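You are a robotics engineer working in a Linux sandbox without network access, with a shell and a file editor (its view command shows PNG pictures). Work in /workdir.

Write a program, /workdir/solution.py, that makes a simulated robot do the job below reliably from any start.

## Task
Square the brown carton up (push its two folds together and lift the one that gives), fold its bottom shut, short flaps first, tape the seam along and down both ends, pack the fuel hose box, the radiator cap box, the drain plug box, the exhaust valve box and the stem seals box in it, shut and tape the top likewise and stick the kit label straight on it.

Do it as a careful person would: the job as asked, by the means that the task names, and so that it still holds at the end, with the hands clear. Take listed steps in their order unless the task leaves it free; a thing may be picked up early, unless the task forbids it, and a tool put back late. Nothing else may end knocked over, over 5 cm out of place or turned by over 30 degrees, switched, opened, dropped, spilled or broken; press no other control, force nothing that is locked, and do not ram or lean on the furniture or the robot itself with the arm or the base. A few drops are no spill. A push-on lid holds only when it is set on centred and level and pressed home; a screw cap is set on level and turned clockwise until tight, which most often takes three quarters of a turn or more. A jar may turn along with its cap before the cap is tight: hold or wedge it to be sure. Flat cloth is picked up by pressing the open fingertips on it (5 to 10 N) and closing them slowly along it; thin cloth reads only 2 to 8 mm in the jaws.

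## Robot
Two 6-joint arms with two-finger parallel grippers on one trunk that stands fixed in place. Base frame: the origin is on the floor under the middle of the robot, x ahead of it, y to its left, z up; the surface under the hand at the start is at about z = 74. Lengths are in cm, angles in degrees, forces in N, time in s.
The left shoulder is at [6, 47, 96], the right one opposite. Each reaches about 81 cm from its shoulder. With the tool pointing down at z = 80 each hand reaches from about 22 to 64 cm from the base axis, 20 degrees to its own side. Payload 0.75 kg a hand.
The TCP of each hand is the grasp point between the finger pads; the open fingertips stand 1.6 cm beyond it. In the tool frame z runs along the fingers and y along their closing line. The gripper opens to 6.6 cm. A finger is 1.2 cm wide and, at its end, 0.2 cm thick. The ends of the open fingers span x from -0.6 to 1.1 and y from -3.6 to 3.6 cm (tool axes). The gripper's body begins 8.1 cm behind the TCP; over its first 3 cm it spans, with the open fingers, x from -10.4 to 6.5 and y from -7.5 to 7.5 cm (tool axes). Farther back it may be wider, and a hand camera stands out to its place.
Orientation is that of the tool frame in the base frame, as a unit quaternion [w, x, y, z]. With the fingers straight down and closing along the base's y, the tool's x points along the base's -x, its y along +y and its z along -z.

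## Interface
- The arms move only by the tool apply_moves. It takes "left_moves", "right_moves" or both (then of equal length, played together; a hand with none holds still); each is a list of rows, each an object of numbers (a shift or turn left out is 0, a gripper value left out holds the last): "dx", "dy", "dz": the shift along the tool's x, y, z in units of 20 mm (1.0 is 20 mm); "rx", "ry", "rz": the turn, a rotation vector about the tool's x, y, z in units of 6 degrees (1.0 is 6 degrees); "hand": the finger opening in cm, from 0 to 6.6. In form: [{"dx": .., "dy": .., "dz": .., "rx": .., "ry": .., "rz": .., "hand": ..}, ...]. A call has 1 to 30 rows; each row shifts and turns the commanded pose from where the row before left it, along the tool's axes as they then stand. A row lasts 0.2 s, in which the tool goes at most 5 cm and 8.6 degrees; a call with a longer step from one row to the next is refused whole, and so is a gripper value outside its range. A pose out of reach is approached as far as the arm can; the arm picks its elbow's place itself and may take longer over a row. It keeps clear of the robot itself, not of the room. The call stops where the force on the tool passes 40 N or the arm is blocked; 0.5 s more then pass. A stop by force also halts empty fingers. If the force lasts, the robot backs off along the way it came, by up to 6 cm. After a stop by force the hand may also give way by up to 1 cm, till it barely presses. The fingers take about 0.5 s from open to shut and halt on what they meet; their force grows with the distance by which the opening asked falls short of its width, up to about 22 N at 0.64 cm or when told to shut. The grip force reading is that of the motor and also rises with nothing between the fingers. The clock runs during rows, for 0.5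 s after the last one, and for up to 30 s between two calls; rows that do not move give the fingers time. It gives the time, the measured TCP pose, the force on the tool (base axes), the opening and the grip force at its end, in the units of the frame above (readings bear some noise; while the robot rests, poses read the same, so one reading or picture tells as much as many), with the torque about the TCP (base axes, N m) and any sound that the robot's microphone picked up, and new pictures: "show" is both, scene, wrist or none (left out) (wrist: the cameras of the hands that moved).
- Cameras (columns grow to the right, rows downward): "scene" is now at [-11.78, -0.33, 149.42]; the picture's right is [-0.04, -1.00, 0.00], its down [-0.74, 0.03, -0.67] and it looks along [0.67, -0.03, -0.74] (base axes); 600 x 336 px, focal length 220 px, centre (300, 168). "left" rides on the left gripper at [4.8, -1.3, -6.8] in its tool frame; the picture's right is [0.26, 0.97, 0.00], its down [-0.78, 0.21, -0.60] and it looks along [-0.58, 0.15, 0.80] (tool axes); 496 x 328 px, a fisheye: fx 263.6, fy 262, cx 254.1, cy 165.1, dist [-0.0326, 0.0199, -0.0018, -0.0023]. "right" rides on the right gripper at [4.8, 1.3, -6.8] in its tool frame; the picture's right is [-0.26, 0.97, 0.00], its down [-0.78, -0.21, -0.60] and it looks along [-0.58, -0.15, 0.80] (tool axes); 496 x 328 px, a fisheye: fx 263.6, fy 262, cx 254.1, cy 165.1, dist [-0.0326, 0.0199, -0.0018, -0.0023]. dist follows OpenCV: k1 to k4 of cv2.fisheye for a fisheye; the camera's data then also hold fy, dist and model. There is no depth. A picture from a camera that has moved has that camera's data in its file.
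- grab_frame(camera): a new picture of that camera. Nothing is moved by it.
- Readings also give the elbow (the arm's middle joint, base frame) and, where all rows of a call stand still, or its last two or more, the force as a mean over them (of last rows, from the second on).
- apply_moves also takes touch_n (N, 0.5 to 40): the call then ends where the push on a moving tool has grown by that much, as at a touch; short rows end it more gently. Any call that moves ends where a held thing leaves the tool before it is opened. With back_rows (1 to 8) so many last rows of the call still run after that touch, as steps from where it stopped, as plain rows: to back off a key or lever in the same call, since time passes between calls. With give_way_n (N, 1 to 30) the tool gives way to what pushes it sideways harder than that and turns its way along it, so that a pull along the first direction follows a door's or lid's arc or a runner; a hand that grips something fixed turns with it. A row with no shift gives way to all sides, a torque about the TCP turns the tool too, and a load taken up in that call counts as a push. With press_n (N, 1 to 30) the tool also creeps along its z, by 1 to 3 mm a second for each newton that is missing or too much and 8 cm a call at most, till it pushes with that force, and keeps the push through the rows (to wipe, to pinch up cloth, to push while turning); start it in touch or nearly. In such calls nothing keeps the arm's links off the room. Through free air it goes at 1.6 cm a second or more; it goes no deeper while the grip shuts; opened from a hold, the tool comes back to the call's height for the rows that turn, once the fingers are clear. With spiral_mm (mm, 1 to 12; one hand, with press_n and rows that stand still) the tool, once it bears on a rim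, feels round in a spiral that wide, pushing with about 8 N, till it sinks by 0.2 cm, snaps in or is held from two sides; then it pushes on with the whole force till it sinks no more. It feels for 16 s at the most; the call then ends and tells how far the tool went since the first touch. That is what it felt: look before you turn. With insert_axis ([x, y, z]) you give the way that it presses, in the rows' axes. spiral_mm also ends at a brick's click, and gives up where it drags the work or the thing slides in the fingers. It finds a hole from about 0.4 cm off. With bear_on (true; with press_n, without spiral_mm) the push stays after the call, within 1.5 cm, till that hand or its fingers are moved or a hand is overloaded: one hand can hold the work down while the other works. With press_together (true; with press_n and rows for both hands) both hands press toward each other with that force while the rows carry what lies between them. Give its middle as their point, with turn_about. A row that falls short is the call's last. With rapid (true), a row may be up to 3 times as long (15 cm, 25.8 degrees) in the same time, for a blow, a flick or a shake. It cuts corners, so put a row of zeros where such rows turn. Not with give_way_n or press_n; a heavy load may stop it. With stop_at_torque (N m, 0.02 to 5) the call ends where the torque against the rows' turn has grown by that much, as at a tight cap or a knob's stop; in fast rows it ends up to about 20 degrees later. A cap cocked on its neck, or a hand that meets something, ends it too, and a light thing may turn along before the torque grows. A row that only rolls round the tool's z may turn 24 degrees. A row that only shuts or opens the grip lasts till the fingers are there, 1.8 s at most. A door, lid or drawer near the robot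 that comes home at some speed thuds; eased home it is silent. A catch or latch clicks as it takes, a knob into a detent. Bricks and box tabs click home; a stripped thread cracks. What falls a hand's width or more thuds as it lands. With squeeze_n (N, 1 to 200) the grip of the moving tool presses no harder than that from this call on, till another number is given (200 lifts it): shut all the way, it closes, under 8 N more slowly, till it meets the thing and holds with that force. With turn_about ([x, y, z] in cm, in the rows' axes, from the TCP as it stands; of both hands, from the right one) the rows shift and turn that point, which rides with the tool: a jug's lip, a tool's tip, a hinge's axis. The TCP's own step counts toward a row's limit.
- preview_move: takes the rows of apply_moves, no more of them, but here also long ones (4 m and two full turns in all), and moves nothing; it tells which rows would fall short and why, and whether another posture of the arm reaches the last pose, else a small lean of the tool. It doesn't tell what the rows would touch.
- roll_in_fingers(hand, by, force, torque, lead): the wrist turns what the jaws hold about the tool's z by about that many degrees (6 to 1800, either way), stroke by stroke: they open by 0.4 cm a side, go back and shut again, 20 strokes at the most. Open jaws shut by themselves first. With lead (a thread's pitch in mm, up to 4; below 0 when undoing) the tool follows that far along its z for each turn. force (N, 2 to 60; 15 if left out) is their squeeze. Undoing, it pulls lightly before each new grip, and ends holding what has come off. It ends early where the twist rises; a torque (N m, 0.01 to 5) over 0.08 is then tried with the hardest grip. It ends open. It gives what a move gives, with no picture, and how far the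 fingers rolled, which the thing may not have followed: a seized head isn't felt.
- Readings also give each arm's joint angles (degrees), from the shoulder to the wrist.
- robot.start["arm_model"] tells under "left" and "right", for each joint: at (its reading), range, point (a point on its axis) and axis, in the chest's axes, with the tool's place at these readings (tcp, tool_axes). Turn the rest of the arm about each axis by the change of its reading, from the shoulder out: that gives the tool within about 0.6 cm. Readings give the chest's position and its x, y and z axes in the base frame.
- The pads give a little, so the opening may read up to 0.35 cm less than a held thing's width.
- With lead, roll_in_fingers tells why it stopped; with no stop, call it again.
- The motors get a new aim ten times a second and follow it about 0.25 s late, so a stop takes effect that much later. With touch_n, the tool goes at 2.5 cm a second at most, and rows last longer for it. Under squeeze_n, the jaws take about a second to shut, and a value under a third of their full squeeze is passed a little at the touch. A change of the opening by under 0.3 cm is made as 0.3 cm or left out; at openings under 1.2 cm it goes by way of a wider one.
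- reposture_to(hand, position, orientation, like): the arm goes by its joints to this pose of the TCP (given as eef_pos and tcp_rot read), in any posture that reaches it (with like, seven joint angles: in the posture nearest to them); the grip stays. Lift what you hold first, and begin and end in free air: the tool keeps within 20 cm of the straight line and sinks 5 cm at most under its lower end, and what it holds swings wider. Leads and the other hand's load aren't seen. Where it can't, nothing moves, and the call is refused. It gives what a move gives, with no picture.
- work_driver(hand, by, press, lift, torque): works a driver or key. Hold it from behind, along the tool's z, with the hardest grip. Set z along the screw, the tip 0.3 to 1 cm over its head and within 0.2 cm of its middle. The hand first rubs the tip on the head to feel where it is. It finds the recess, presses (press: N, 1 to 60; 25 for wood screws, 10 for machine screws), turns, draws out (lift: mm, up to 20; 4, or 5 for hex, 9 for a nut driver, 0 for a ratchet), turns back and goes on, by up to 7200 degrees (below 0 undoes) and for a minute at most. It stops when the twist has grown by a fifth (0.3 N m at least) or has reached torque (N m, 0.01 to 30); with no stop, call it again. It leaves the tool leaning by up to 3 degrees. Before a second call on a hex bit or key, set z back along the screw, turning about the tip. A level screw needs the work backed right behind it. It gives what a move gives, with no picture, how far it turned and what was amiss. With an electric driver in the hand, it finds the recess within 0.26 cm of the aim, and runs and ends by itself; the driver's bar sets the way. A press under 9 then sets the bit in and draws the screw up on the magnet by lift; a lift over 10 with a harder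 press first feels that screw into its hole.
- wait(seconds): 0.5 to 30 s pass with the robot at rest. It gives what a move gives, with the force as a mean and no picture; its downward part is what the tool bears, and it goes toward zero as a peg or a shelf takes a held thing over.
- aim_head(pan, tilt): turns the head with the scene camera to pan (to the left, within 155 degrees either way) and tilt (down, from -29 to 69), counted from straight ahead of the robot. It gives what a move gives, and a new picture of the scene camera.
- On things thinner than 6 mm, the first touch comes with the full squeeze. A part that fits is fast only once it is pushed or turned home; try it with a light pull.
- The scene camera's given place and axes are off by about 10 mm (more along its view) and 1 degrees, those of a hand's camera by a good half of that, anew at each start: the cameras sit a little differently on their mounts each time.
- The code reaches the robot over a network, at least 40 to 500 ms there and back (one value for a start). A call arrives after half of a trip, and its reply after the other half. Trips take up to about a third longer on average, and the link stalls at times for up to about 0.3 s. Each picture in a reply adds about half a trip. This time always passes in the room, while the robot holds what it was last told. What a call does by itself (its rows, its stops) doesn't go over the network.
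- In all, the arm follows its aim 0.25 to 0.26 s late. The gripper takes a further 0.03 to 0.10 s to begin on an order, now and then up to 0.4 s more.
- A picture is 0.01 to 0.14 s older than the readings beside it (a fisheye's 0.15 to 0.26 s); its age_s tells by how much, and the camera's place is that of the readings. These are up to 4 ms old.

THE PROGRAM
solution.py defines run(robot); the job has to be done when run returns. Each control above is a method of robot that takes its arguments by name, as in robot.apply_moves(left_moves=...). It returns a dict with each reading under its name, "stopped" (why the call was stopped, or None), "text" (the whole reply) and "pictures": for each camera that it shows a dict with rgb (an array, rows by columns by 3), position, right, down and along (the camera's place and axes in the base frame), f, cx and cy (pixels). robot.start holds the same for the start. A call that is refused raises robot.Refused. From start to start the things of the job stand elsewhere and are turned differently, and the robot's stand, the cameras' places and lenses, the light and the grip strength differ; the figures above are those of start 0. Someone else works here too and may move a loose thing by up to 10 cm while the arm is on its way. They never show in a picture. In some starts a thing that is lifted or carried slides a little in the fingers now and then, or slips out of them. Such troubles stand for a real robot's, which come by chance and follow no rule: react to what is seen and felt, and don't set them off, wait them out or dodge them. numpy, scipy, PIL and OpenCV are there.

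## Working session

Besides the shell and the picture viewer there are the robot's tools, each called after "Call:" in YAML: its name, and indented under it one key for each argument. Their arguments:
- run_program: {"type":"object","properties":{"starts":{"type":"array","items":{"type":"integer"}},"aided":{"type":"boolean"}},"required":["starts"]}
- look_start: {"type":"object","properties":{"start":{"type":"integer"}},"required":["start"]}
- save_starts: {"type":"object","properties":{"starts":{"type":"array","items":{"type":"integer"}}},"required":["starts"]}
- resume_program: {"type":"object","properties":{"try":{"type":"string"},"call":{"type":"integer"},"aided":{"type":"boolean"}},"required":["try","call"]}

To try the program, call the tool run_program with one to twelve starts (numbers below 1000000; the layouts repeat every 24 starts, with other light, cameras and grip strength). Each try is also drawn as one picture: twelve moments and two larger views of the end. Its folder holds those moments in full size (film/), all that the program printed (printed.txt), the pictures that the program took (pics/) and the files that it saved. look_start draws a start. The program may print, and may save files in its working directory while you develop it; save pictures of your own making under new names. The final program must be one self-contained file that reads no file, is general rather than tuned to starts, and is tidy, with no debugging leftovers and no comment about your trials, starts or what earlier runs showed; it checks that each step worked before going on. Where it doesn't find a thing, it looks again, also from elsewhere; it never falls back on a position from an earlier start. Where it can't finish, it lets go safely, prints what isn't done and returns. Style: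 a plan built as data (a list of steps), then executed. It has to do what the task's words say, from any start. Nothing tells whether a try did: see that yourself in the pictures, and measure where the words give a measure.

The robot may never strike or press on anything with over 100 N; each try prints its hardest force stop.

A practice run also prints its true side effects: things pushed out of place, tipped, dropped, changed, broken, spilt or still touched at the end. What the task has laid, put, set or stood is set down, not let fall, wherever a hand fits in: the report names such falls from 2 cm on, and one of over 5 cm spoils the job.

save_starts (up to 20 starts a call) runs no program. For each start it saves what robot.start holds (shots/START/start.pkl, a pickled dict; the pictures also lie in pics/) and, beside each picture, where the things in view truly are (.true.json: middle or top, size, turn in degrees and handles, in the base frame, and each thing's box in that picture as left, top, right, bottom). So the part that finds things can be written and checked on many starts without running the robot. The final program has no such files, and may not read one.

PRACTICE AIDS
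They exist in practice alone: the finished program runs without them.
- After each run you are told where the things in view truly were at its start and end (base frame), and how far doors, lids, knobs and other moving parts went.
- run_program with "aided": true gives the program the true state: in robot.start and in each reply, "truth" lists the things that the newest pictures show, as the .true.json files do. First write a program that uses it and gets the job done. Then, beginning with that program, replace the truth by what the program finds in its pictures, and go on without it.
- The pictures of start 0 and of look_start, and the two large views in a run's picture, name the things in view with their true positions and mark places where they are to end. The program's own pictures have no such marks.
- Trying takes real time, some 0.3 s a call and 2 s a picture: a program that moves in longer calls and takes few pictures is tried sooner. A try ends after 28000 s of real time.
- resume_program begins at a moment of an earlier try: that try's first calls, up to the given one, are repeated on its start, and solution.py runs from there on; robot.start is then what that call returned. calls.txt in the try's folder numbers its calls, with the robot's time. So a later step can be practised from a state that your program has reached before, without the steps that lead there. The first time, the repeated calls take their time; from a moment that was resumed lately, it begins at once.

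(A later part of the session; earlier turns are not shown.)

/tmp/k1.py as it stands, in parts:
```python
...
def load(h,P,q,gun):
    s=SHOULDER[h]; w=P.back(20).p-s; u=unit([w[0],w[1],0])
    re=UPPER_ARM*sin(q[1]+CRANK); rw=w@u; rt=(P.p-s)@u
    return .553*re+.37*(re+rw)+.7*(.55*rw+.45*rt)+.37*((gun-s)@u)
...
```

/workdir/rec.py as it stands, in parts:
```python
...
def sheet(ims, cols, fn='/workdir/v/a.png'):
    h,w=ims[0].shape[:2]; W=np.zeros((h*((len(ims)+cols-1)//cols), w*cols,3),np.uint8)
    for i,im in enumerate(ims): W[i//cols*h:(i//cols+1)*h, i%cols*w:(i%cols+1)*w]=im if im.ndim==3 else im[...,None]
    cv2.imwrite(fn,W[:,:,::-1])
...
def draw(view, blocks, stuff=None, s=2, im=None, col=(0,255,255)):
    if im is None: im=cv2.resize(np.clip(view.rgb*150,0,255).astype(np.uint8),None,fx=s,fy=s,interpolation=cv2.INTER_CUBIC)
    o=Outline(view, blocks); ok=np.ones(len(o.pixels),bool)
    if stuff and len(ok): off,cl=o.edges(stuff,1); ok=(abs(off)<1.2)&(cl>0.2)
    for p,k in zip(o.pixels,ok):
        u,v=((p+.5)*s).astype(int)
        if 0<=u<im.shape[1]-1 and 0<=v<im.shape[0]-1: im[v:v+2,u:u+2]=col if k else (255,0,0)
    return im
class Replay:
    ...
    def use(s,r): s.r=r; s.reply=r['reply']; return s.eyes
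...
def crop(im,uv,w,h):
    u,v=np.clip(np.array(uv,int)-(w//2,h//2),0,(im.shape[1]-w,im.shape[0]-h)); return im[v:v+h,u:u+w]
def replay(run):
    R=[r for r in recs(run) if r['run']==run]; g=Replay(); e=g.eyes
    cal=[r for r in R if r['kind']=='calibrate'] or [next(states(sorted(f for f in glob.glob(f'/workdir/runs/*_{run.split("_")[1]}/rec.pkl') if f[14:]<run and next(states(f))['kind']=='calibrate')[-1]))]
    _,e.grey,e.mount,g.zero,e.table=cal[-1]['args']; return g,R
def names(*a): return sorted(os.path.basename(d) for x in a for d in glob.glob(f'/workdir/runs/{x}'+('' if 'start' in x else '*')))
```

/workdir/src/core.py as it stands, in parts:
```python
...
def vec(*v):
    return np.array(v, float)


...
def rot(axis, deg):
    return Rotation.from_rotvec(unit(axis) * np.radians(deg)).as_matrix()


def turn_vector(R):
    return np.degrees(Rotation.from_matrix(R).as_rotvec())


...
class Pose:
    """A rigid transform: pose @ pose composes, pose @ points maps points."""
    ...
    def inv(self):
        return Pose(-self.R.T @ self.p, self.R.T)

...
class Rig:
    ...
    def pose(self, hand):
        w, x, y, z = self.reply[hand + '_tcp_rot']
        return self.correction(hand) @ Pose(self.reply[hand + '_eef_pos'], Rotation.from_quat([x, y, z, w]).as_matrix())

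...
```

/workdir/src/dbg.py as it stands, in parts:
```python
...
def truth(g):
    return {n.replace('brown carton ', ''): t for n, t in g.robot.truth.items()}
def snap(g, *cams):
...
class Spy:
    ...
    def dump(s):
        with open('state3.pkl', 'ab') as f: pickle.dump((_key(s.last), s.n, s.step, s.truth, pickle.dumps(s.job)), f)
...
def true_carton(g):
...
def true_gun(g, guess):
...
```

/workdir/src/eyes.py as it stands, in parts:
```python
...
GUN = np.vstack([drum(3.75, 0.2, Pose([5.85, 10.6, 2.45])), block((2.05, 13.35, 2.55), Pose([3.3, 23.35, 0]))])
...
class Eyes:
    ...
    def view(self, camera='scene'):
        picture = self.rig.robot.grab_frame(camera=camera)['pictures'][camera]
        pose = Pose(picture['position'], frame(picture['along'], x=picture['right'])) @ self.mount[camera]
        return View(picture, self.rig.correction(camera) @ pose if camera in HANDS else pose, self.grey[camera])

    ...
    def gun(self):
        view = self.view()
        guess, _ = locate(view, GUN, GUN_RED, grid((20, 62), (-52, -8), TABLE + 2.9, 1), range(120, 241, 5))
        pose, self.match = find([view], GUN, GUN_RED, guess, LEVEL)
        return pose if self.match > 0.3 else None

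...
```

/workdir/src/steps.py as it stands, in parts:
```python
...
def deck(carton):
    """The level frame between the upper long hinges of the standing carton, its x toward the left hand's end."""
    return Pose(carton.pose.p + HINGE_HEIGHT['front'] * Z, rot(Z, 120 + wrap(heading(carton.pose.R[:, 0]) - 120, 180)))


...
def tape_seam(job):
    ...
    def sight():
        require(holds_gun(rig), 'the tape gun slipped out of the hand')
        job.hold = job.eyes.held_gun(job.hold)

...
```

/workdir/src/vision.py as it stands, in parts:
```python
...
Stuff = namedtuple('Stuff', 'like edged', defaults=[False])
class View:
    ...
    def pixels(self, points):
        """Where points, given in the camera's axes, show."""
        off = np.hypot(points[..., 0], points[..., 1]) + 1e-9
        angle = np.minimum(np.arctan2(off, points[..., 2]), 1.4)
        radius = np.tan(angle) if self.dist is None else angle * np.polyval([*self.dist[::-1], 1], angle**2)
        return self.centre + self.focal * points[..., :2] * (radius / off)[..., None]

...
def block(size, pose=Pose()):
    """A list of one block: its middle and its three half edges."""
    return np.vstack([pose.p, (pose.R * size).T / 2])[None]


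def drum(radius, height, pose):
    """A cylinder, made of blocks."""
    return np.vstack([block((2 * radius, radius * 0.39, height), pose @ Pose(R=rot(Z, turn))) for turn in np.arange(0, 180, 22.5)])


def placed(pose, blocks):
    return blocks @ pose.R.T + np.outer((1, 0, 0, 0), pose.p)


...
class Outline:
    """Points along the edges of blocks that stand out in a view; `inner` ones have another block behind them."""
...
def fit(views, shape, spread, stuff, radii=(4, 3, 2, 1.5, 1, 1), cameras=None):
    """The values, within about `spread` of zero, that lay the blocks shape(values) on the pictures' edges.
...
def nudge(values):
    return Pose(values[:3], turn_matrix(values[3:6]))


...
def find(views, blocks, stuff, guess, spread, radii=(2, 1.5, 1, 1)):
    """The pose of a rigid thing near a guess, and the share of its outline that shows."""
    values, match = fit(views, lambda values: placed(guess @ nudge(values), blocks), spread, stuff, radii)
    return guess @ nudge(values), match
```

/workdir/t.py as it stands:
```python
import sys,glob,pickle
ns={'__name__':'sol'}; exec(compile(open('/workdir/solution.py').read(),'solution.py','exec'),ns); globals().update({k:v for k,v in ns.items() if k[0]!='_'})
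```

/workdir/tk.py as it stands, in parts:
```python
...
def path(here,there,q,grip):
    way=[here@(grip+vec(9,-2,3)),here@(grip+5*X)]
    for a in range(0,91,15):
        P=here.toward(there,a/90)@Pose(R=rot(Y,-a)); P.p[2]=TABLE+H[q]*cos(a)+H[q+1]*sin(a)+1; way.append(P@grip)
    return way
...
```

View /workdir/v/a.png

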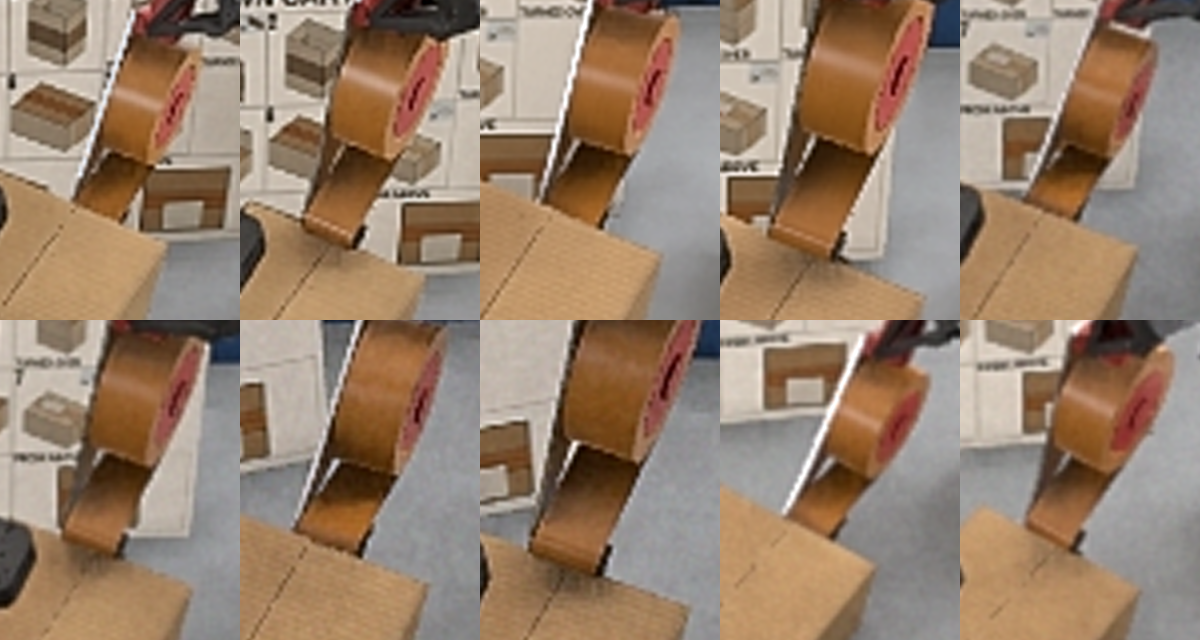

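```bash
cd /workdir && cat > tg.py <<'EOF'
from rec import *
TAPE = Stuff(partial(tint, 30, 9, float(os.environ.get('S',0.6))), True)
ROLL = np.vstack([drum(5.55, 4.8, Pose([5.85, 10.6, 0])), drum(1.45, 4.8, Pose()), block((10.6, 0.05, 4.8), Pose([4.3, 3.2, 0], rot(Z, 31)))])
ims=[]; D=[]
for run in names('084','085','091','094','095','102'):
  if os.path.exists(f'runs/{run}/rec.pkl'):
    g,R=replay(run); k=0
    for r in R:
        if r['kind']=='carton': c=r['res']; tc=true_carton(r['truth'])
        if r['kind']=='held_gun' and r['res'] is not None:
            k+=1; e=g.use(r); g.truth={n if 'gun' in n or n=='brown carton' else 'brown carton '+n:t for n,t in r['truth'].items()}
            G=g.pose('right')@r['res'].inv(); P=true_gun(g,G); v=e.view()
            D.append(dict(run=run,k=k,views=[e.view('right'),v],hand=g.pose('right'),hold=r['args'][0],G=G,P=P,top=deck(c),ttop=deck(tc),now=deck(true_carton(r['truth']))))
pickle.dump(D,open('v/gun.pkl','wb'))
for run in sorted({d['run'] for d in D}):
    L=[d for d in D if d['run']==run][:5]
    print(run,' '.join('x%3.0f y%4.1f e%4.1f/%4.1f |'%((d['now'].inv()@d['P'].p)[0],(d['now'].inv()@d['P'].p)[1],(d['top'].inv()@d['G'].p)[1]-(d['ttop'].inv()@d['P'].p)[1],(d['ttop'].inv()@d['P'].p)[1]-(d['now'].inv()@d['P'].p)[1]) for d in L))
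for d in [d for d in D if d['k'] in (3,)][1:6]:
    v=d['views'][1]; im=draw(v,placed(d['P'],ROLL),TAPE,4); ims.append(crop(im,(v.pixels(v.pose.inv()@(d['P']@vec(2,6,0)))+.5)*4,240,320))
sheet(ims,5)
EOF
python3 tg.py
```

```text
084_start0 x-18 y-6.2 e 3.0/-0.0 | x-16 y-3.1 e 1.4/-0.0 | x-11 y-0.9 e 0.8/-0.0 | x 18 y 0.1 e 0.1/ 0.0 | x-11 y11.9 e 0.0/-0.0 |
085_start1 x-18 y-3.5 e 0.2/ 0.0 | x-16 y-0.6 e 1.1/ 0.0 | x-11 y-0.3 e 1.2/ 0.0 | x 17 y-1.4 e 0.6/ 0.3 | x-11 y11.2 e 0.8/ 0.1 |
085_start2 x-18 y 0.6 e 1.3/-0.0 | x-17 y-0.9 e 1.4/ 0.0 | x-12 y-0.9 e 1.6/ 0.0 | x 17 y-0.9 e 0.2/ 0.2 | x-10 y11.9 e 0.9/-0.5 |
085_start3 x-18 y 1.0 e 0.2/ 0.0 | x-16 y 0.3 e 0.4/ 0.0 | x-12 y-0.3 e 0.8/ 0.0 | x 17 y-0.7 e 1.1/ 0.1 | x-12 y10.9 e 0.6/-0.0 |
091_start1 x-18 y-4.8 e 1.0/-0.0 | x-16 y-0.2 e 1.0/-0.0 | x-12 y-0.7 e 1.7/-0.0 | x 17 y-0.8 e 0.7/-0.1 | x-11 y11.4 e 0.5/-0.3 |
091_start2 x-18 y 0.3 e 0.9/ 0.0 | x-16 y-0.6 e 0.9/ 0.0 | x-12 y-0.7 e 1.4/ 0.0 | x 17 y-1.1 e 1.0/ 0.6 | x-11 y10.8 e 1.5/-0.0 |
091_start5 x-18 y-0.6 e 0.7/-0.0 | x-16 y-0.2 e 1.1/-0.0 | x-11 y-0.6 e 0.7/-0.0 | x 18 y-0.9 e 0.2/ 0.7 | x-11 y10.8 e 0.7/ 0.6 |
094_start1 x-18 y-2.2 e 0.5/ 0.0 | x-17 y-1.9 e 1.1/ 0.0 | x-11 y-0.7 e 1.9/-0.1 | x 18 y-0.1 e 0.2/ 0.4 | x -8 y11.5 e 0.5/-0.3 |
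094_start2 x-19 y 2.3 e 1.4/ 0.0 | x-17 y-0.8 e 0.9/-0.0 | x-11 y-0.4 e 1.0/-0.3 | x 19 y-0.2 e-0.2/ 0.4 | x -7 y13.0 e 1.0/-0.9 |
094_start4 x-18 y 2.6 e 0.2/-0.0 | x-16 y 0.3 e 0.8/-0.0 | x-11 y-0.2 e 1.0/-0.6 | x 19 y 0.2 e-0.4/-0.1 | x -7 y13.4 e 0.8/-1.1 |
094_start5 x-18 y 1.7 e 1.0/-0.0 | x-16 y-0.8 e 1.3/-0.0 |
095_start1 x-18 y-2.9 e 0.4/-0.0 | x-17 y-3.3 e 1.0/-0.0 | x-11 y 0.6 e 1.4/-0.8 | x 19 y-0.6 e 0.5/ 0.2 | x -8 y12.3 e 0.6/-0.7 |
102_start1 x-18 y-2.4 e 0.3/ 0.0 | x-16 y 0.2 e 0.5/ 0.0 | x-11 y-0.3 e 0.8/ 0.4 | x 20 y-2.5 e-0.4/-0.0 | x-13 y10.1 e 0.9/ 0.3 |
```

View /workdir/v/a.png

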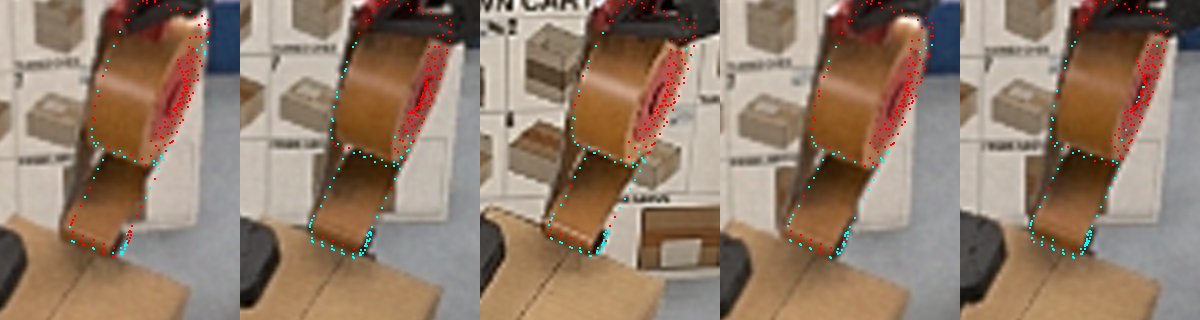

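```bash
cd /workdir && cat > tg2.py <<'EOF'
from rec import *
D=[d for d in pickle.load(open('v/gun.pkl','rb')) if d['k']%5]
R1=drum(5.55, 4.8, Pose([5.85, 10.6, 0])); R2=drum(1.45, 4.8, Pose()); R3=block((10.6, 0.05, 4.8), Pose([4.3, 3.2, 0], rot(Z, 31)))
def two(blocks,s,spread,radii=(4,3,2,1.5,1,1),both=False):
    T=Stuff(partial(tint, 30, 9, s), True)
    def f(d):
        hold=d['G'].inv()@d['hand']
        J,m=find(d['views'][0 if both else 1:],placed(hold.inv(),blocks),T,d['hand'],spread,radii); return J@hold.inv(),m
    return f
def joint(blocks,s,spread=(1,0.3,1,2,8,2)):
    T=Stuff(partial(tint, 16, 22, s), True)
    def f(d):
        hold=d['G'].inv()@d['hand']
        J,m=find(d['views'],placed(hold.inv(),blocks),T,d['hand'],spread,(6,4,3,2,1.5,1,1)); return J@hold.inv(),m
    return f
def shift(blocks,s,spread):
    T=Stuff(partial(tint, 30, 9, s), True)
    return lambda d: find(d['views'][1:],blocks,T,d['G'],spread,(4,3,2,1.5,1,1))
V={'red':lambda d:(d['G'],0)}
for s in (0.6,0.8):
  for n,b in (('all',[R1,R2,R3]),('rib',[R2,R3])):
    V[f'two {n} {s}']=two(np.vstack(b),s,(0.2,0.2,0.2,2,2,2))
    V[f'shift {n} {s}']=shift(np.vstack(b),s,(0.5,0.2,1.5,.3,.3,.3))
V['joint']=joint(np.vstack([GUN,R1,R2,R3]),0.6)
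if __name__=='__main__':
 for n,f in V.items():
    E=np.array([[d['k']%5,*(d['top'].inv()@G.p-d['ttop'].inv()@d['P'].p),m] for d in D for G,m in [f(d)]])
    print('%-14s'%n,' | '.join('y%5.2f±%.2f x%4.1f z%4.1f m%.2f'%(e[:,2].mean(),e[:,2].std(),e[:,1].mean(),e[:,3].mean(),e[:,4].min()) for k in (1,2,3,4) for e in [E[E[:,0]==k]]))
EOF
python3 tg2.py
```

```text
red            y 0.77±0.69 x-0.1 z-0.2 m0.00 | y 0.89±0.34 x 0.0 z-0.2 m0.00 | y 1.13±0.43 x 0.1 z-0.0 m0.00 | y 0.29±0.43 x-0.4 z 0.1 m0.00
two all 0.6    y 0.22±0.73 x-0.1 z-0.1 m0.07 | y 0.38±0.29 x 0.1 z-0.1 m0.14 | y 0.44±0.36 x 0.2 z 0.0 m0.13 | y-0.04±0.45 x-0.2 z-0.1 m0.12
shift all 0.6  y 0.10±0.45 x-0.1 z-0.1 m0.18 | y 0.05±0.37 x 0.0 z-0.1 m0.17 | y 0.00±0.17 x 0.1 z-0.0 m0.16 | y-0.40±0.38 x-0.4 z 0.1 m0.13
two rib 0.6    y 0.46±0.73 x-0.1 z-0.2 m0.03 | y 0.52±0.31 x 0.0 z-0.1 m0.18 | y 0.56±0.34 x 0.2 z 0.0 m0.15 | y-0.28±0.53 x-0.3 z 0.0 m0.08
shift rib 0.6  y 0.13±0.30 x-0.1 z-0.1 m0.27 | y 0.40±0.30 x 0.0 z-0.1 m0.19 | y 0.33±0.30 x 0.1 z-0.0 m0.24 | y-0.75±0.38 x-0.4 z 0.1 m0.14
two all 0.8    y 0.41±0.78 x-0.1 z-0.1 m0.02 | y 0.55±0.30 x 0.1 z-0.1 m0.04 | y 0.91±0.50 x 0.1 z 0.0 m0.02 | y 0.07±0.55 x-0.3 z-0.0 m0.04
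shift all 0.8  y 0.12±0.48 x-0.1 z-0.2 m0.07 | y 0.10±0.30 x 0.0 z-0.1 m0.06 | y 0.13±0.33 x 0.1 z-0.0 m0.04 | y-0.41±0.42 x-0.4 z 0.1 m0.05
two rib 0.8    y 0.59±0.72 x-0.1 z-0.2 m0.02 | y 0.67±0.33 x 0.0 z-0.1 m0.03 | y 0.98±0.51 x 0.1 z 0.0 m0.02 | y-0.01±0.58 x-0.4 z 0.1 m0.02
shift rib 0.8  y 0.14±0.32 x-0.1 z-0.1 m0.11 | y 0.42±0.31 x 0.0 z-0.1 m0.08 | y 0.48±0.31 x 0.1 z-0.0 m0.06 | y-0.67±0.35 x-0.4 z 0.1 m0.06
joint          y 0.02±0.34 x-0.2 z-0.6 m0.22 | y 0.25±0.31 x-0.0 z-0.6 m0.17 | y 0.28±0.32 x-0.3 z-0.6 m0.19 | y-0.53±0.19 x-0.2 z-0.2 m0.13
```

```bash
cd /workdir && cat > tg3.py <<'EOF'
from tg2 import *
E=np.array([[(d['ttop'].inv()@(d['top']@vec(x,0,0)))[1] for x in (-12,12)] for d in D if d['k']%5==1]); print(E.T,E.mean(0).round(2).tolist(),E.std(0).round(2).tolist())
ims=[]; f=V['shift all 0.6']; T=Stuff(partial(tint, 30, 9, 0.6), True)
for d in [d for d in D if d['k']==4][1::2][:5]:
    v=d['views'][1]; G=f(d)[0]; im=draw(v,placed(G,np.vstack([R1,R2,R3])),T,3); ims.append(crop(im,(v.pixels(v.pose.inv()@(d['P']@vec(2,3,0)))+.5)*3,240,240))
for d in [d for d in D if d['k']==2][1::2][:5]:
    v=d['views'][1]; G=f(d)[0]; im=draw(v,placed(G,np.vstack([R1,R2,R3])),T,4); ims.append(crop(im,(v.pixels(v.pose.inv()@(d['P']@vec(2,6,0)))+.5)*4,240,240))
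sheet(ims,5)
EOF
python3 tg3.py
```

```text
[[-0.3 -0.3 -0.1 -0.4 -0.3 -0.1  0.5 -0.3 -0.3 -0.1 -0.  -0.2 -0.2  0.5 -0.3 -0. ]
 [-0.   0.1  0.2 -0.6  0.1  0.2  0.6  0.  -0.2  0.2  0.2  0.1 -0.1  0.6 -0.1  0.3]] [-0.12, 0.11] [0.25, 0.27]
```

View /workdir/v/a.png

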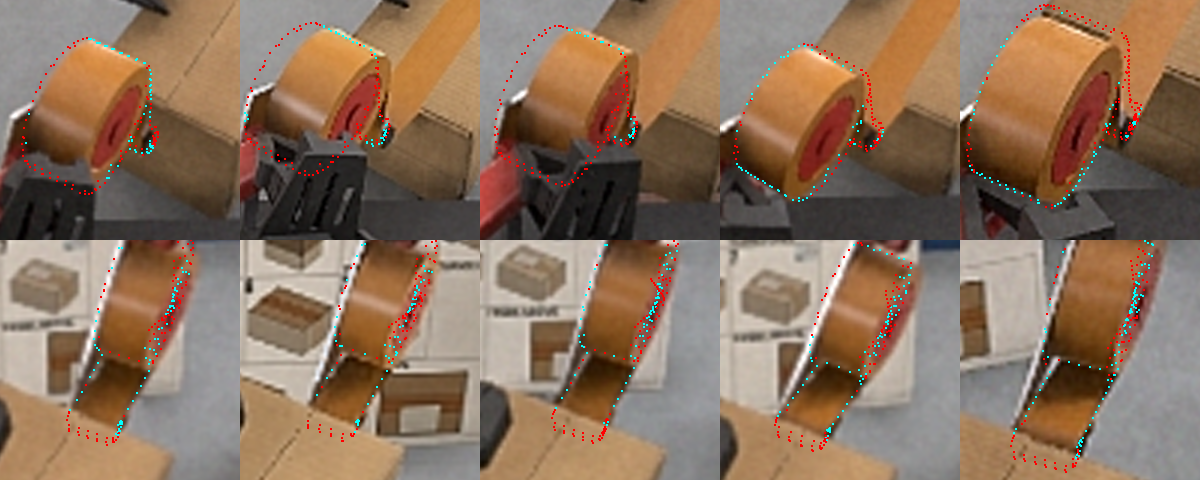

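```bash
cd /workdir && cat > tg4.py <<'EOF'
from tg2 import *
HANDLE=GUN[-1:]
def joint2(blocks,s,defl,radii=(6,4,3,2,1.5,1,1),cams=2):
    T=Stuff(partial(tint, 16, 22, s), True)
    def f(d):
        hold=d['G'].inv()@d['hand']; hand=d['hand']; views=d['views']; P0=[v.pose for v in views]
        bend=lambda x: hand@nudge(x[6:])
        gun=lambda x: bend(x)@nudge(x)@hold.inv()
        x,m=fit(views[2-cams:],lambda x:placed(gun(x),blocks),(1,0.3,1,2,8,2)+defl,T,radii,lambda x:[bend(x)@hand.inv()@P0[0],P0[1]][2-cams:])
        d['cam']=views[0].pose; views[0].pose=P0[0]; d['x']=x
        return gun(x),m
    return f
def model(r=5.55,w=4.8,cx=5.85,cy=10.6): return np.vstack([HANDLE,drum(r, w, Pose([cx, cy, 0])),R2,R3])
def ev(n,f):
    E=np.array([[d['k']%5,*(d['ttop'].inv()@G.p-d['ttop'].inv()@d['P'].p),m,(d['top'].inv()@G.p-d['ttop'].inv()@d['P'].p)[1]] for d in D for G,m in [f(d)]])
    print('%-10s'%n,' | '.join('y%5.2f±%.2f(%.2f) x%4.1f z%4.1f m%.2f'%(e[:,5].mean(),e[:,5].std(),e[:,2].std(),e[:,1].mean(),e[:,3].mean(),e[:,4].mean()) for k in (2,3,4) for e in [E[E[:,0]==k]]))
if __name__=='__main__':
  for s in (0.45,0.6):
    ev(f'j {s}',joint2(model(),s,(.5,.5,.5,2,2,2)))
  ev('r5.3',joint2(model(5.3),.6,(.5,.5,.5,2,2,2)))
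  ev('head',joint2(model(5.4),.6,(.3,.3,.3,1,1,1),cams=1))
  f=joint2(model(5.4),.6,(.5,.5,.5,2,2,2)); ims=[]; T=Stuff(partial(tint, 16, 22, .6), True)
  for k in (2,3,4):
    d=[d for d in D if d['k']==k][5]; G=f(d)[0]; v,h=d['views']; v.pose=d['cam']; print(d['x'])
    ims+=[draw(v,placed(G,model(5.4)),T,1)[:240,:360], crop(draw(h,placed(G,model(5.4)),T,3),(h.pixels(h.pose.inv()@(G@vec(3,9,0)))+.5)*3,360,240)]
  sheet(ims[::2]+ims[1::2],3)
EOF
python3 tg4.py
```

```text
j 0.45     y 0.13±0.22(0.33) x-0.2 z-0.7 m0.38 | y 0.07±0.32(0.25) x-0.4 z-0.5 m0.40 | y-0.44±0.20(0.20) x-0.1 z-0.6 m0.22
j 0.6      y 0.13±0.31(0.32) x-0.0 z-0.5 m0.23 | y 0.08±0.28(0.25) x-0.3 z-0.4 m0.25 | y-0.62±0.18(0.19) x-0.1 z-0.5 m0.18
r5.3       y 0.13±0.27(0.29) x-0.2 z-0.4 m0.24 | y 0.12±0.27(0.21) x-0.2 z-0.3 m0.27 | y-0.61±0.13(0.19) x-0.2 z-0.3 m0.18
head       y 0.35±0.35(0.29) x-0.1 z 0.1 m0.29 | y 0.27±0.33(0.26) x 0.1 z-0.0 m0.31 | y-0.58±0.16(0.19) x-0.1 z-0.2 m0.30
[ 0.6 -0.   0.5  0.3 -1.1  0.3 -0.1  0.   0.2  0.3  0.2  0.1]
[ 0.6 -0.1  0.4  1.3 -3.1  0.2 -0.2  0.   0.2  0.9 -0.1  0. ]
[-0.1 -0.1  0.5 -0.3 -2.6 -0.1 -0.1 -0.1  0.1 -0.1 -0.3  0.1]
```

View /workdir/v/a.png

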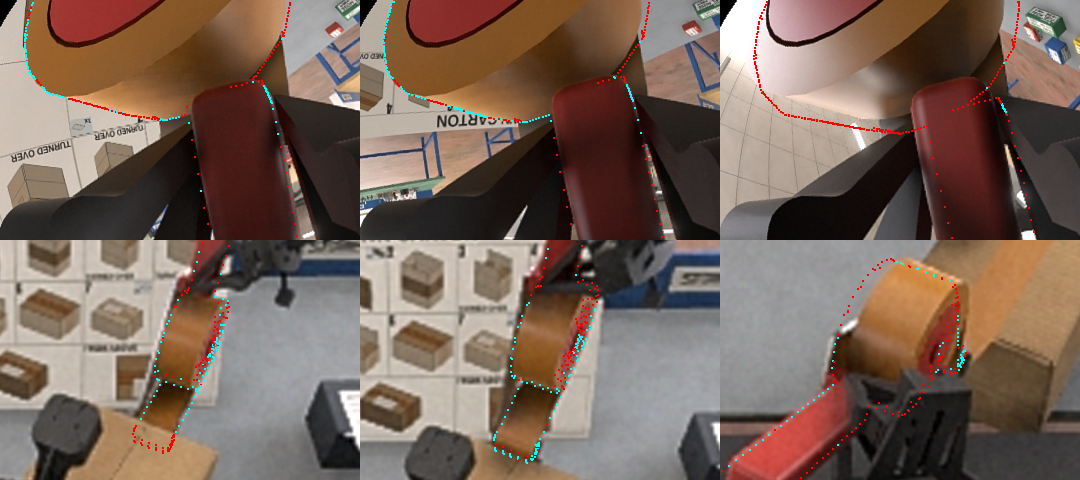

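```bash
cd /workdir && cat > tg5.py <<'EOF'
from tg4 import *
import t
old=Outline.edges
def crowded(self,stuff,radius):
    o,c=old(self,stuff,radius); crowd=np.exp(-np.sum((self.pixels[:, None] - self.pixels)**2, axis=-1) / 12).sum(1)
    return o,c*np.minimum(1,2.6/crowd)
def head(blocks,s,edged,spread,radii=(6,4,3,2,1.5,1,1),pivot=vec(3.3,18,0)):
    T=Stuff(partial(tint, 16, 22, s), edged)
    def f(d):
        P,m=find(d['views'][1:],placed(Pose(-pivot),blocks),T,d['G']@Pose(pivot),spread,radii); return P@Pose(-pivot),m
    return f
RB=block((12.4, 0.05, 4.8), Pose([3.5, 2.7, 0], rot(Z, 31)))
M1=model(5.35); M2=np.vstack([HANDLE,drum(5.35, 4.8, Pose([5.85, 10.6, 0])),RB])
if __name__=='__main__':
  for cr in (0,1):
    Outline.edges=crowded if cr else old
    for n,M in (('M1',M1),('M2',M2)):
        for s,ed in ((.45,True),(.45,False),(.35,False)):
            ev(f'{cr}{n}{s}{ed:d}',head(M,s,ed,(.4,.3,.7,3,2,2)))
EOF
python3 tg5.py
```

```text
0M10.451   y 0.59±0.36(0.36) x 0.0 z-0.1 m0.42 | y 0.49±0.28(0.20) x 0.2 z 0.1 m0.45 | y-0.12±0.29(0.29) x-0.2 z-0.1 m0.33
0M10.450   y 0.59±0.34(0.35) x 0.0 z-0.1 m0.41 | y 0.49±0.28(0.20) x 0.2 z 0.1 m0.42 | y 0.11±0.32(0.35) x-0.2 z-0.0 m0.23
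0M10.350   y 0.65±0.37(0.37) x 0.0 z-0.1 m0.42 | y 0.53±0.23(0.22) x 0.2 z 0.1 m0.41 | y 0.26±0.43(0.43) x-0.3 z 0.1 m0.18
0M20.451   y 0.50±0.32(0.33) x 0.0 z-0.1 m0.47 | y 0.59±0.36(0.27) x 0.2 z 0.1 m0.44 | y 0.18±0.31(0.30) x-0.2 z-0.1 m0.35
0M20.450   y 0.51±0.31(0.31) x 0.0 z-0.1 m0.46 | y 0.60±0.33(0.24) x 0.1 z 0.1 m0.41 | y 0.22±0.36(0.38) x-0.3 z-0.0 m0.25
0M20.350   y 0.57±0.33(0.32) x 0.0 z-0.1 m0.46 | y 0.70±0.38(0.29) x 0.1 z 0.1 m0.40 | y 0.37±0.42(0.43) x-0.4 z 0.1 m0.20
1M10.451   y 0.40±0.27(0.30) x 0.0 z-0.1 m0.18 | y 0.48±0.27(0.22) x 0.2 z 0.1 m0.17 | y 0.41±0.39(0.37) x-0.3 z 0.1 m0.19
1M10.450   y 0.41±0.26(0.29) x 0.0 z-0.1 m0.17 | y 0.49±0.27(0.22) x 0.2 z 0.1 m0.16 | y 0.43±0.40(0.38) x-0.3 z 0.1 m0.12
1M10.350   y 0.41±0.27(0.29) x 0.0 z-0.0 m0.17 | y 0.52±0.30(0.25) x 0.2 z 0.1 m0.14 | y 0.49±0.41(0.37) x-0.4 z 0.1 m0.11
1M20.451   y 0.38±0.28(0.31) x 0.0 z-0.1 m0.22 | y 0.42±0.31(0.26) x 0.1 z 0.1 m0.22 | y 0.33±0.34(0.32) x-0.3 z 0.0 m0.22
1M20.450   y 0.39±0.27(0.30) x 0.0 z-0.1 m0.21 | y 0.44±0.32(0.26) x 0.2 z 0.1 m0.20 | y 0.37±0.37(0.38) x-0.3 z 0.1 m0.14
1M20.350   y 0.39±0.27(0.30) x 0.0 z-0.0 m0.21 | y 0.49±0.34(0.29) x 0.2 z 0.1 m0.18 | y 0.48±0.41(0.40) x-0.4 z 0.1 m0.12
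```

```bash
cd /workdir && cat > tg6.py <<'EOF'
from tg5 import *
Outline.edges=crowded
f=head(M2,.45,True,(.4,.3,.7,3,2,2)); T=Stuff(partial(tint, 16, 22, .45), True); ims=[]; li=[]
for k,i in ((2,5),(3,5),(3,8),(4,5)):
    d=[d for d in D if d['k']==k][i]; G=f(d)[0]; h=d['views'][1]; E=d['P'].inv()@G; print(E.p,turn_vector(E.R))
    uv=(h.pixels(h.pose.inv()@(G@vec(3,8,0)))+.5)*5
    ims.append(crop(draw(h,placed(G,M2),None,5),uv,300,360)); li.append(crop(cv2.resize((T.like(h.rgb)*255).astype(np.uint8),None,fx=5,fy=5),uv,300,360))
sheet(ims+li,4)
EOF
python3 tg6.py
```

```text
[0.3 0.6 0.4] [-0.7  0.9 -0.1]
[-0.   0.6  0.5] [-1.3  1.1 -1.1]
[ 0.4 -0.4  0.1] [-0.2  0.8 -0.3]
[0.6 0.1 1. ] [-3.   3.   1.4]
```

View /workdir/v/a.png

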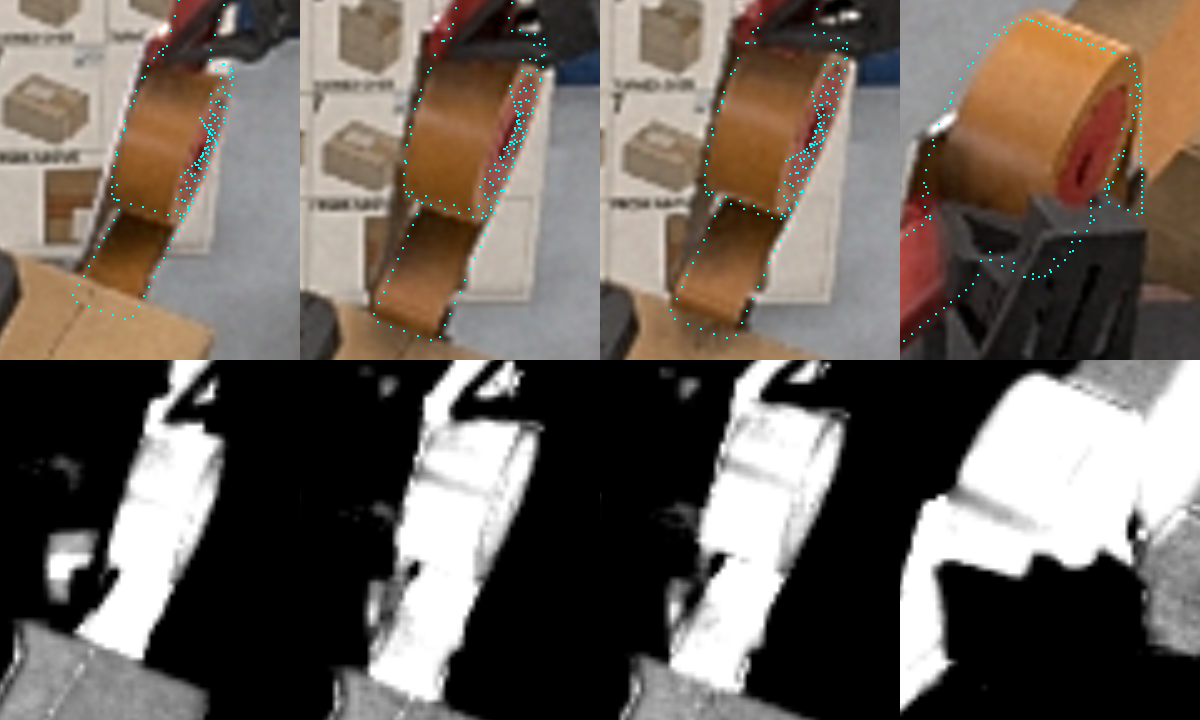

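```bash
cd /workdir && cat > tg7.py <<'EOF'
from tg5 import *
Outline.edges=crowded
T=Stuff(partial(tint, 16, 22, .5), True)
def shape(x): return np.vstack([block((2.05+x[9], 13.35, 2.55+x[10]), Pose([3.3+x[11], 23.35, x[12]])),drum(5.4+x[0], 4.8+x[1], Pose([5.85+x[2], 10.6+x[3], x[4]])),block((11.4+x[13], 0.05, 4.8+x[5]), Pose([3.9, 2.9+x[6], x[7]], rot(Z, 31+x[8]))@Pose(-x[13]/2*X))])
for ks in ((1,2,3),(4,),(1,2,3,4)):
    views=[]
    for d in D:
        if d['k']%5 in ks: v=copy.copy(d['views'][1]); v.pose=d['P'].inv()@v.pose; views.append(v)
    x,m=fit(views,shape,[.5]*8+[3]+[.5]*5,T,(4,3,2,2,1.5,1.5)); print(x.round(2).tolist(),round(m,2))
ims=[]
for k,i in ((3,8),(4,5),(4,7),(4,11)):
    d=[d for d in D if d['k']==k][i]; G=d['P']; h=d['views'][1]
    ims.append(crop(draw(h,placed(G,shape(x)),None,4),(h.pixels(h.pose.inv()@(G@vec(3,10,0)))+.5)*4,300,330))
sheet(ims,4)
EOF
python3 tg7.py
```

```text
[-0.13, 0.24, -0.1, -0.27, -0.06, -0.01, -0.2, -0.13, 0.19, 0.03, 0.3, -0.15, -0.34, 0.3] 0.24
[0.01, 0.06, 0.03, -0.03, 0.12, -0.0, 0.02, -0.01, -0.12, -0.02, 0.29, 0.49, 0.18, 0.02] 0.25
[-0.13, 0.21, -0.12, -0.28, -0.01, -0.01, -0.2, -0.13, 0.07, -0.04, 0.41, -0.27, -0.23, 0.31] 0.24
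```

View /workdir/v/a.png

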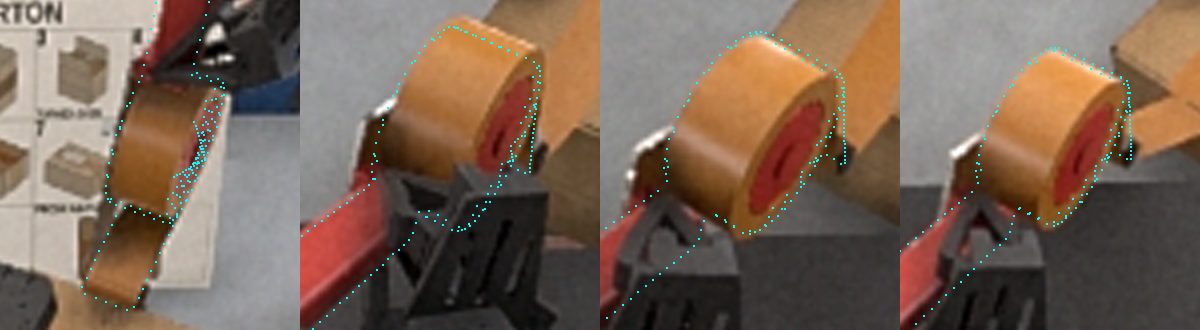

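```bash
cd /workdir && cat > tg8.py <<'EOF'
from tg5 import *
RO=drum(5.3, 4.9, Pose([5.8, 10.45, 0])); RI=block((11.6, 0.05, 4.8), Pose([3.8, 2.65, 0], rot(Z, 31)))
if __name__=='__main__':
  for cr in (0,1):
    Outline.edges=crowded if cr else old
    for n,M in (('h',np.vstack([HANDLE,RO,RI])),('n',np.vstack([RO,RI]))):
        for j,sp in enumerate(((1,1,3,1,1,1),(1,1,3,8,4,4),(.6,.6,4,12,3,3))):
            ev(f'{cr}{n}{j}',head(M,.5,True,sp,(4,3,3,2,2,1.5,1),vec(3,10,0)))
EOF
python3 tg8.py
```

```text
0h0        y 0.61±0.30(0.31) x-0.0 z-0.1 m0.43 | y 0.78±0.45(0.36) x 0.2 z 0.0 m0.39 | y 0.17±0.44(0.37) x-0.5 z-0.1 m0.33
0h1        y 0.24±0.30(0.32) x 0.0 z-0.2 m0.46 | y 0.23±0.31(0.23) x 0.2 z 0.0 m0.43 | y-0.23±0.17(0.22) x 0.1 z-0.3 m0.40
0h2        y 0.29±0.32(0.32) x 0.0 z-0.1 m0.45 | y 0.31±0.33(0.25) x 0.1 z 0.0 m0.42 | y-0.16±0.17(0.22) x-0.0 z-0.2 m0.38
0n0        y 0.63±0.31(0.33) x-0.0 z-0.0 m0.43 | y 0.72±0.45(0.37) x 0.2 z 0.0 m0.36 | y 0.17±0.40(0.32) x-0.5 z-0.1 m0.32
0n1        y 0.17±0.31(0.32) x 0.0 z-0.0 m0.47 | y 0.15±0.27(0.23) x 0.2 z 0.0 m0.44 | y-0.40±0.31(0.29) x-0.3 z-0.0 m0.36
0n2        y 0.08±0.32(0.34) x-0.0 z-0.0 m0.47 | y 0.09±0.18(0.20) x 0.2 z 0.1 m0.46 | y-0.49±0.27(0.26) x-0.3 z 0.1 m0.35
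1h0        y 0.48±0.27(0.30) x-0.1 z-0.1 m0.21 | y 0.71±0.44(0.37) x 0.1 z 0.1 m0.19 | y 0.31±0.41(0.37) x-0.6 z-0.0 m0.22
1h1        y 0.21±0.28(0.28) x-0.0 z-0.2 m0.22 | y 0.14±0.28(0.25) x 0.3 z 0.0 m0.22 | y-0.04±0.22(0.24) x-0.1 z-0.2 m0.25
1h2        y 0.23±0.28(0.29) x-0.0 z-0.1 m0.22 | y 0.13±0.22(0.19) x 0.2 z 0.0 m0.21 | y 0.06±0.26(0.23) x-0.2 z-0.1 m0.24
1n0        y 0.43±0.25(0.29) x-0.1 z-0.0 m0.17 | y 0.33±0.27(0.21) x 0.2 z-0.0 m0.16 | y 0.29±0.39(0.31) x-0.4 z 0.1 m0.15
1n1        y 0.18±0.34(0.33) x-0.0 z-0.0 m0.18 | y 0.16±0.28(0.28) x 0.3 z 0.0 m0.17 | y-0.18±0.29(0.25) x-0.3 z 0.1 m0.16
1n2        y 0.14±0.37(0.37) x-0.0 z-0.0 m0.18 | y 0.15±0.25(0.26) x 0.2 z 0.1 m0.16 | y-0.27±0.25(0.28) x-0.3 z 0.1 m0.15
```

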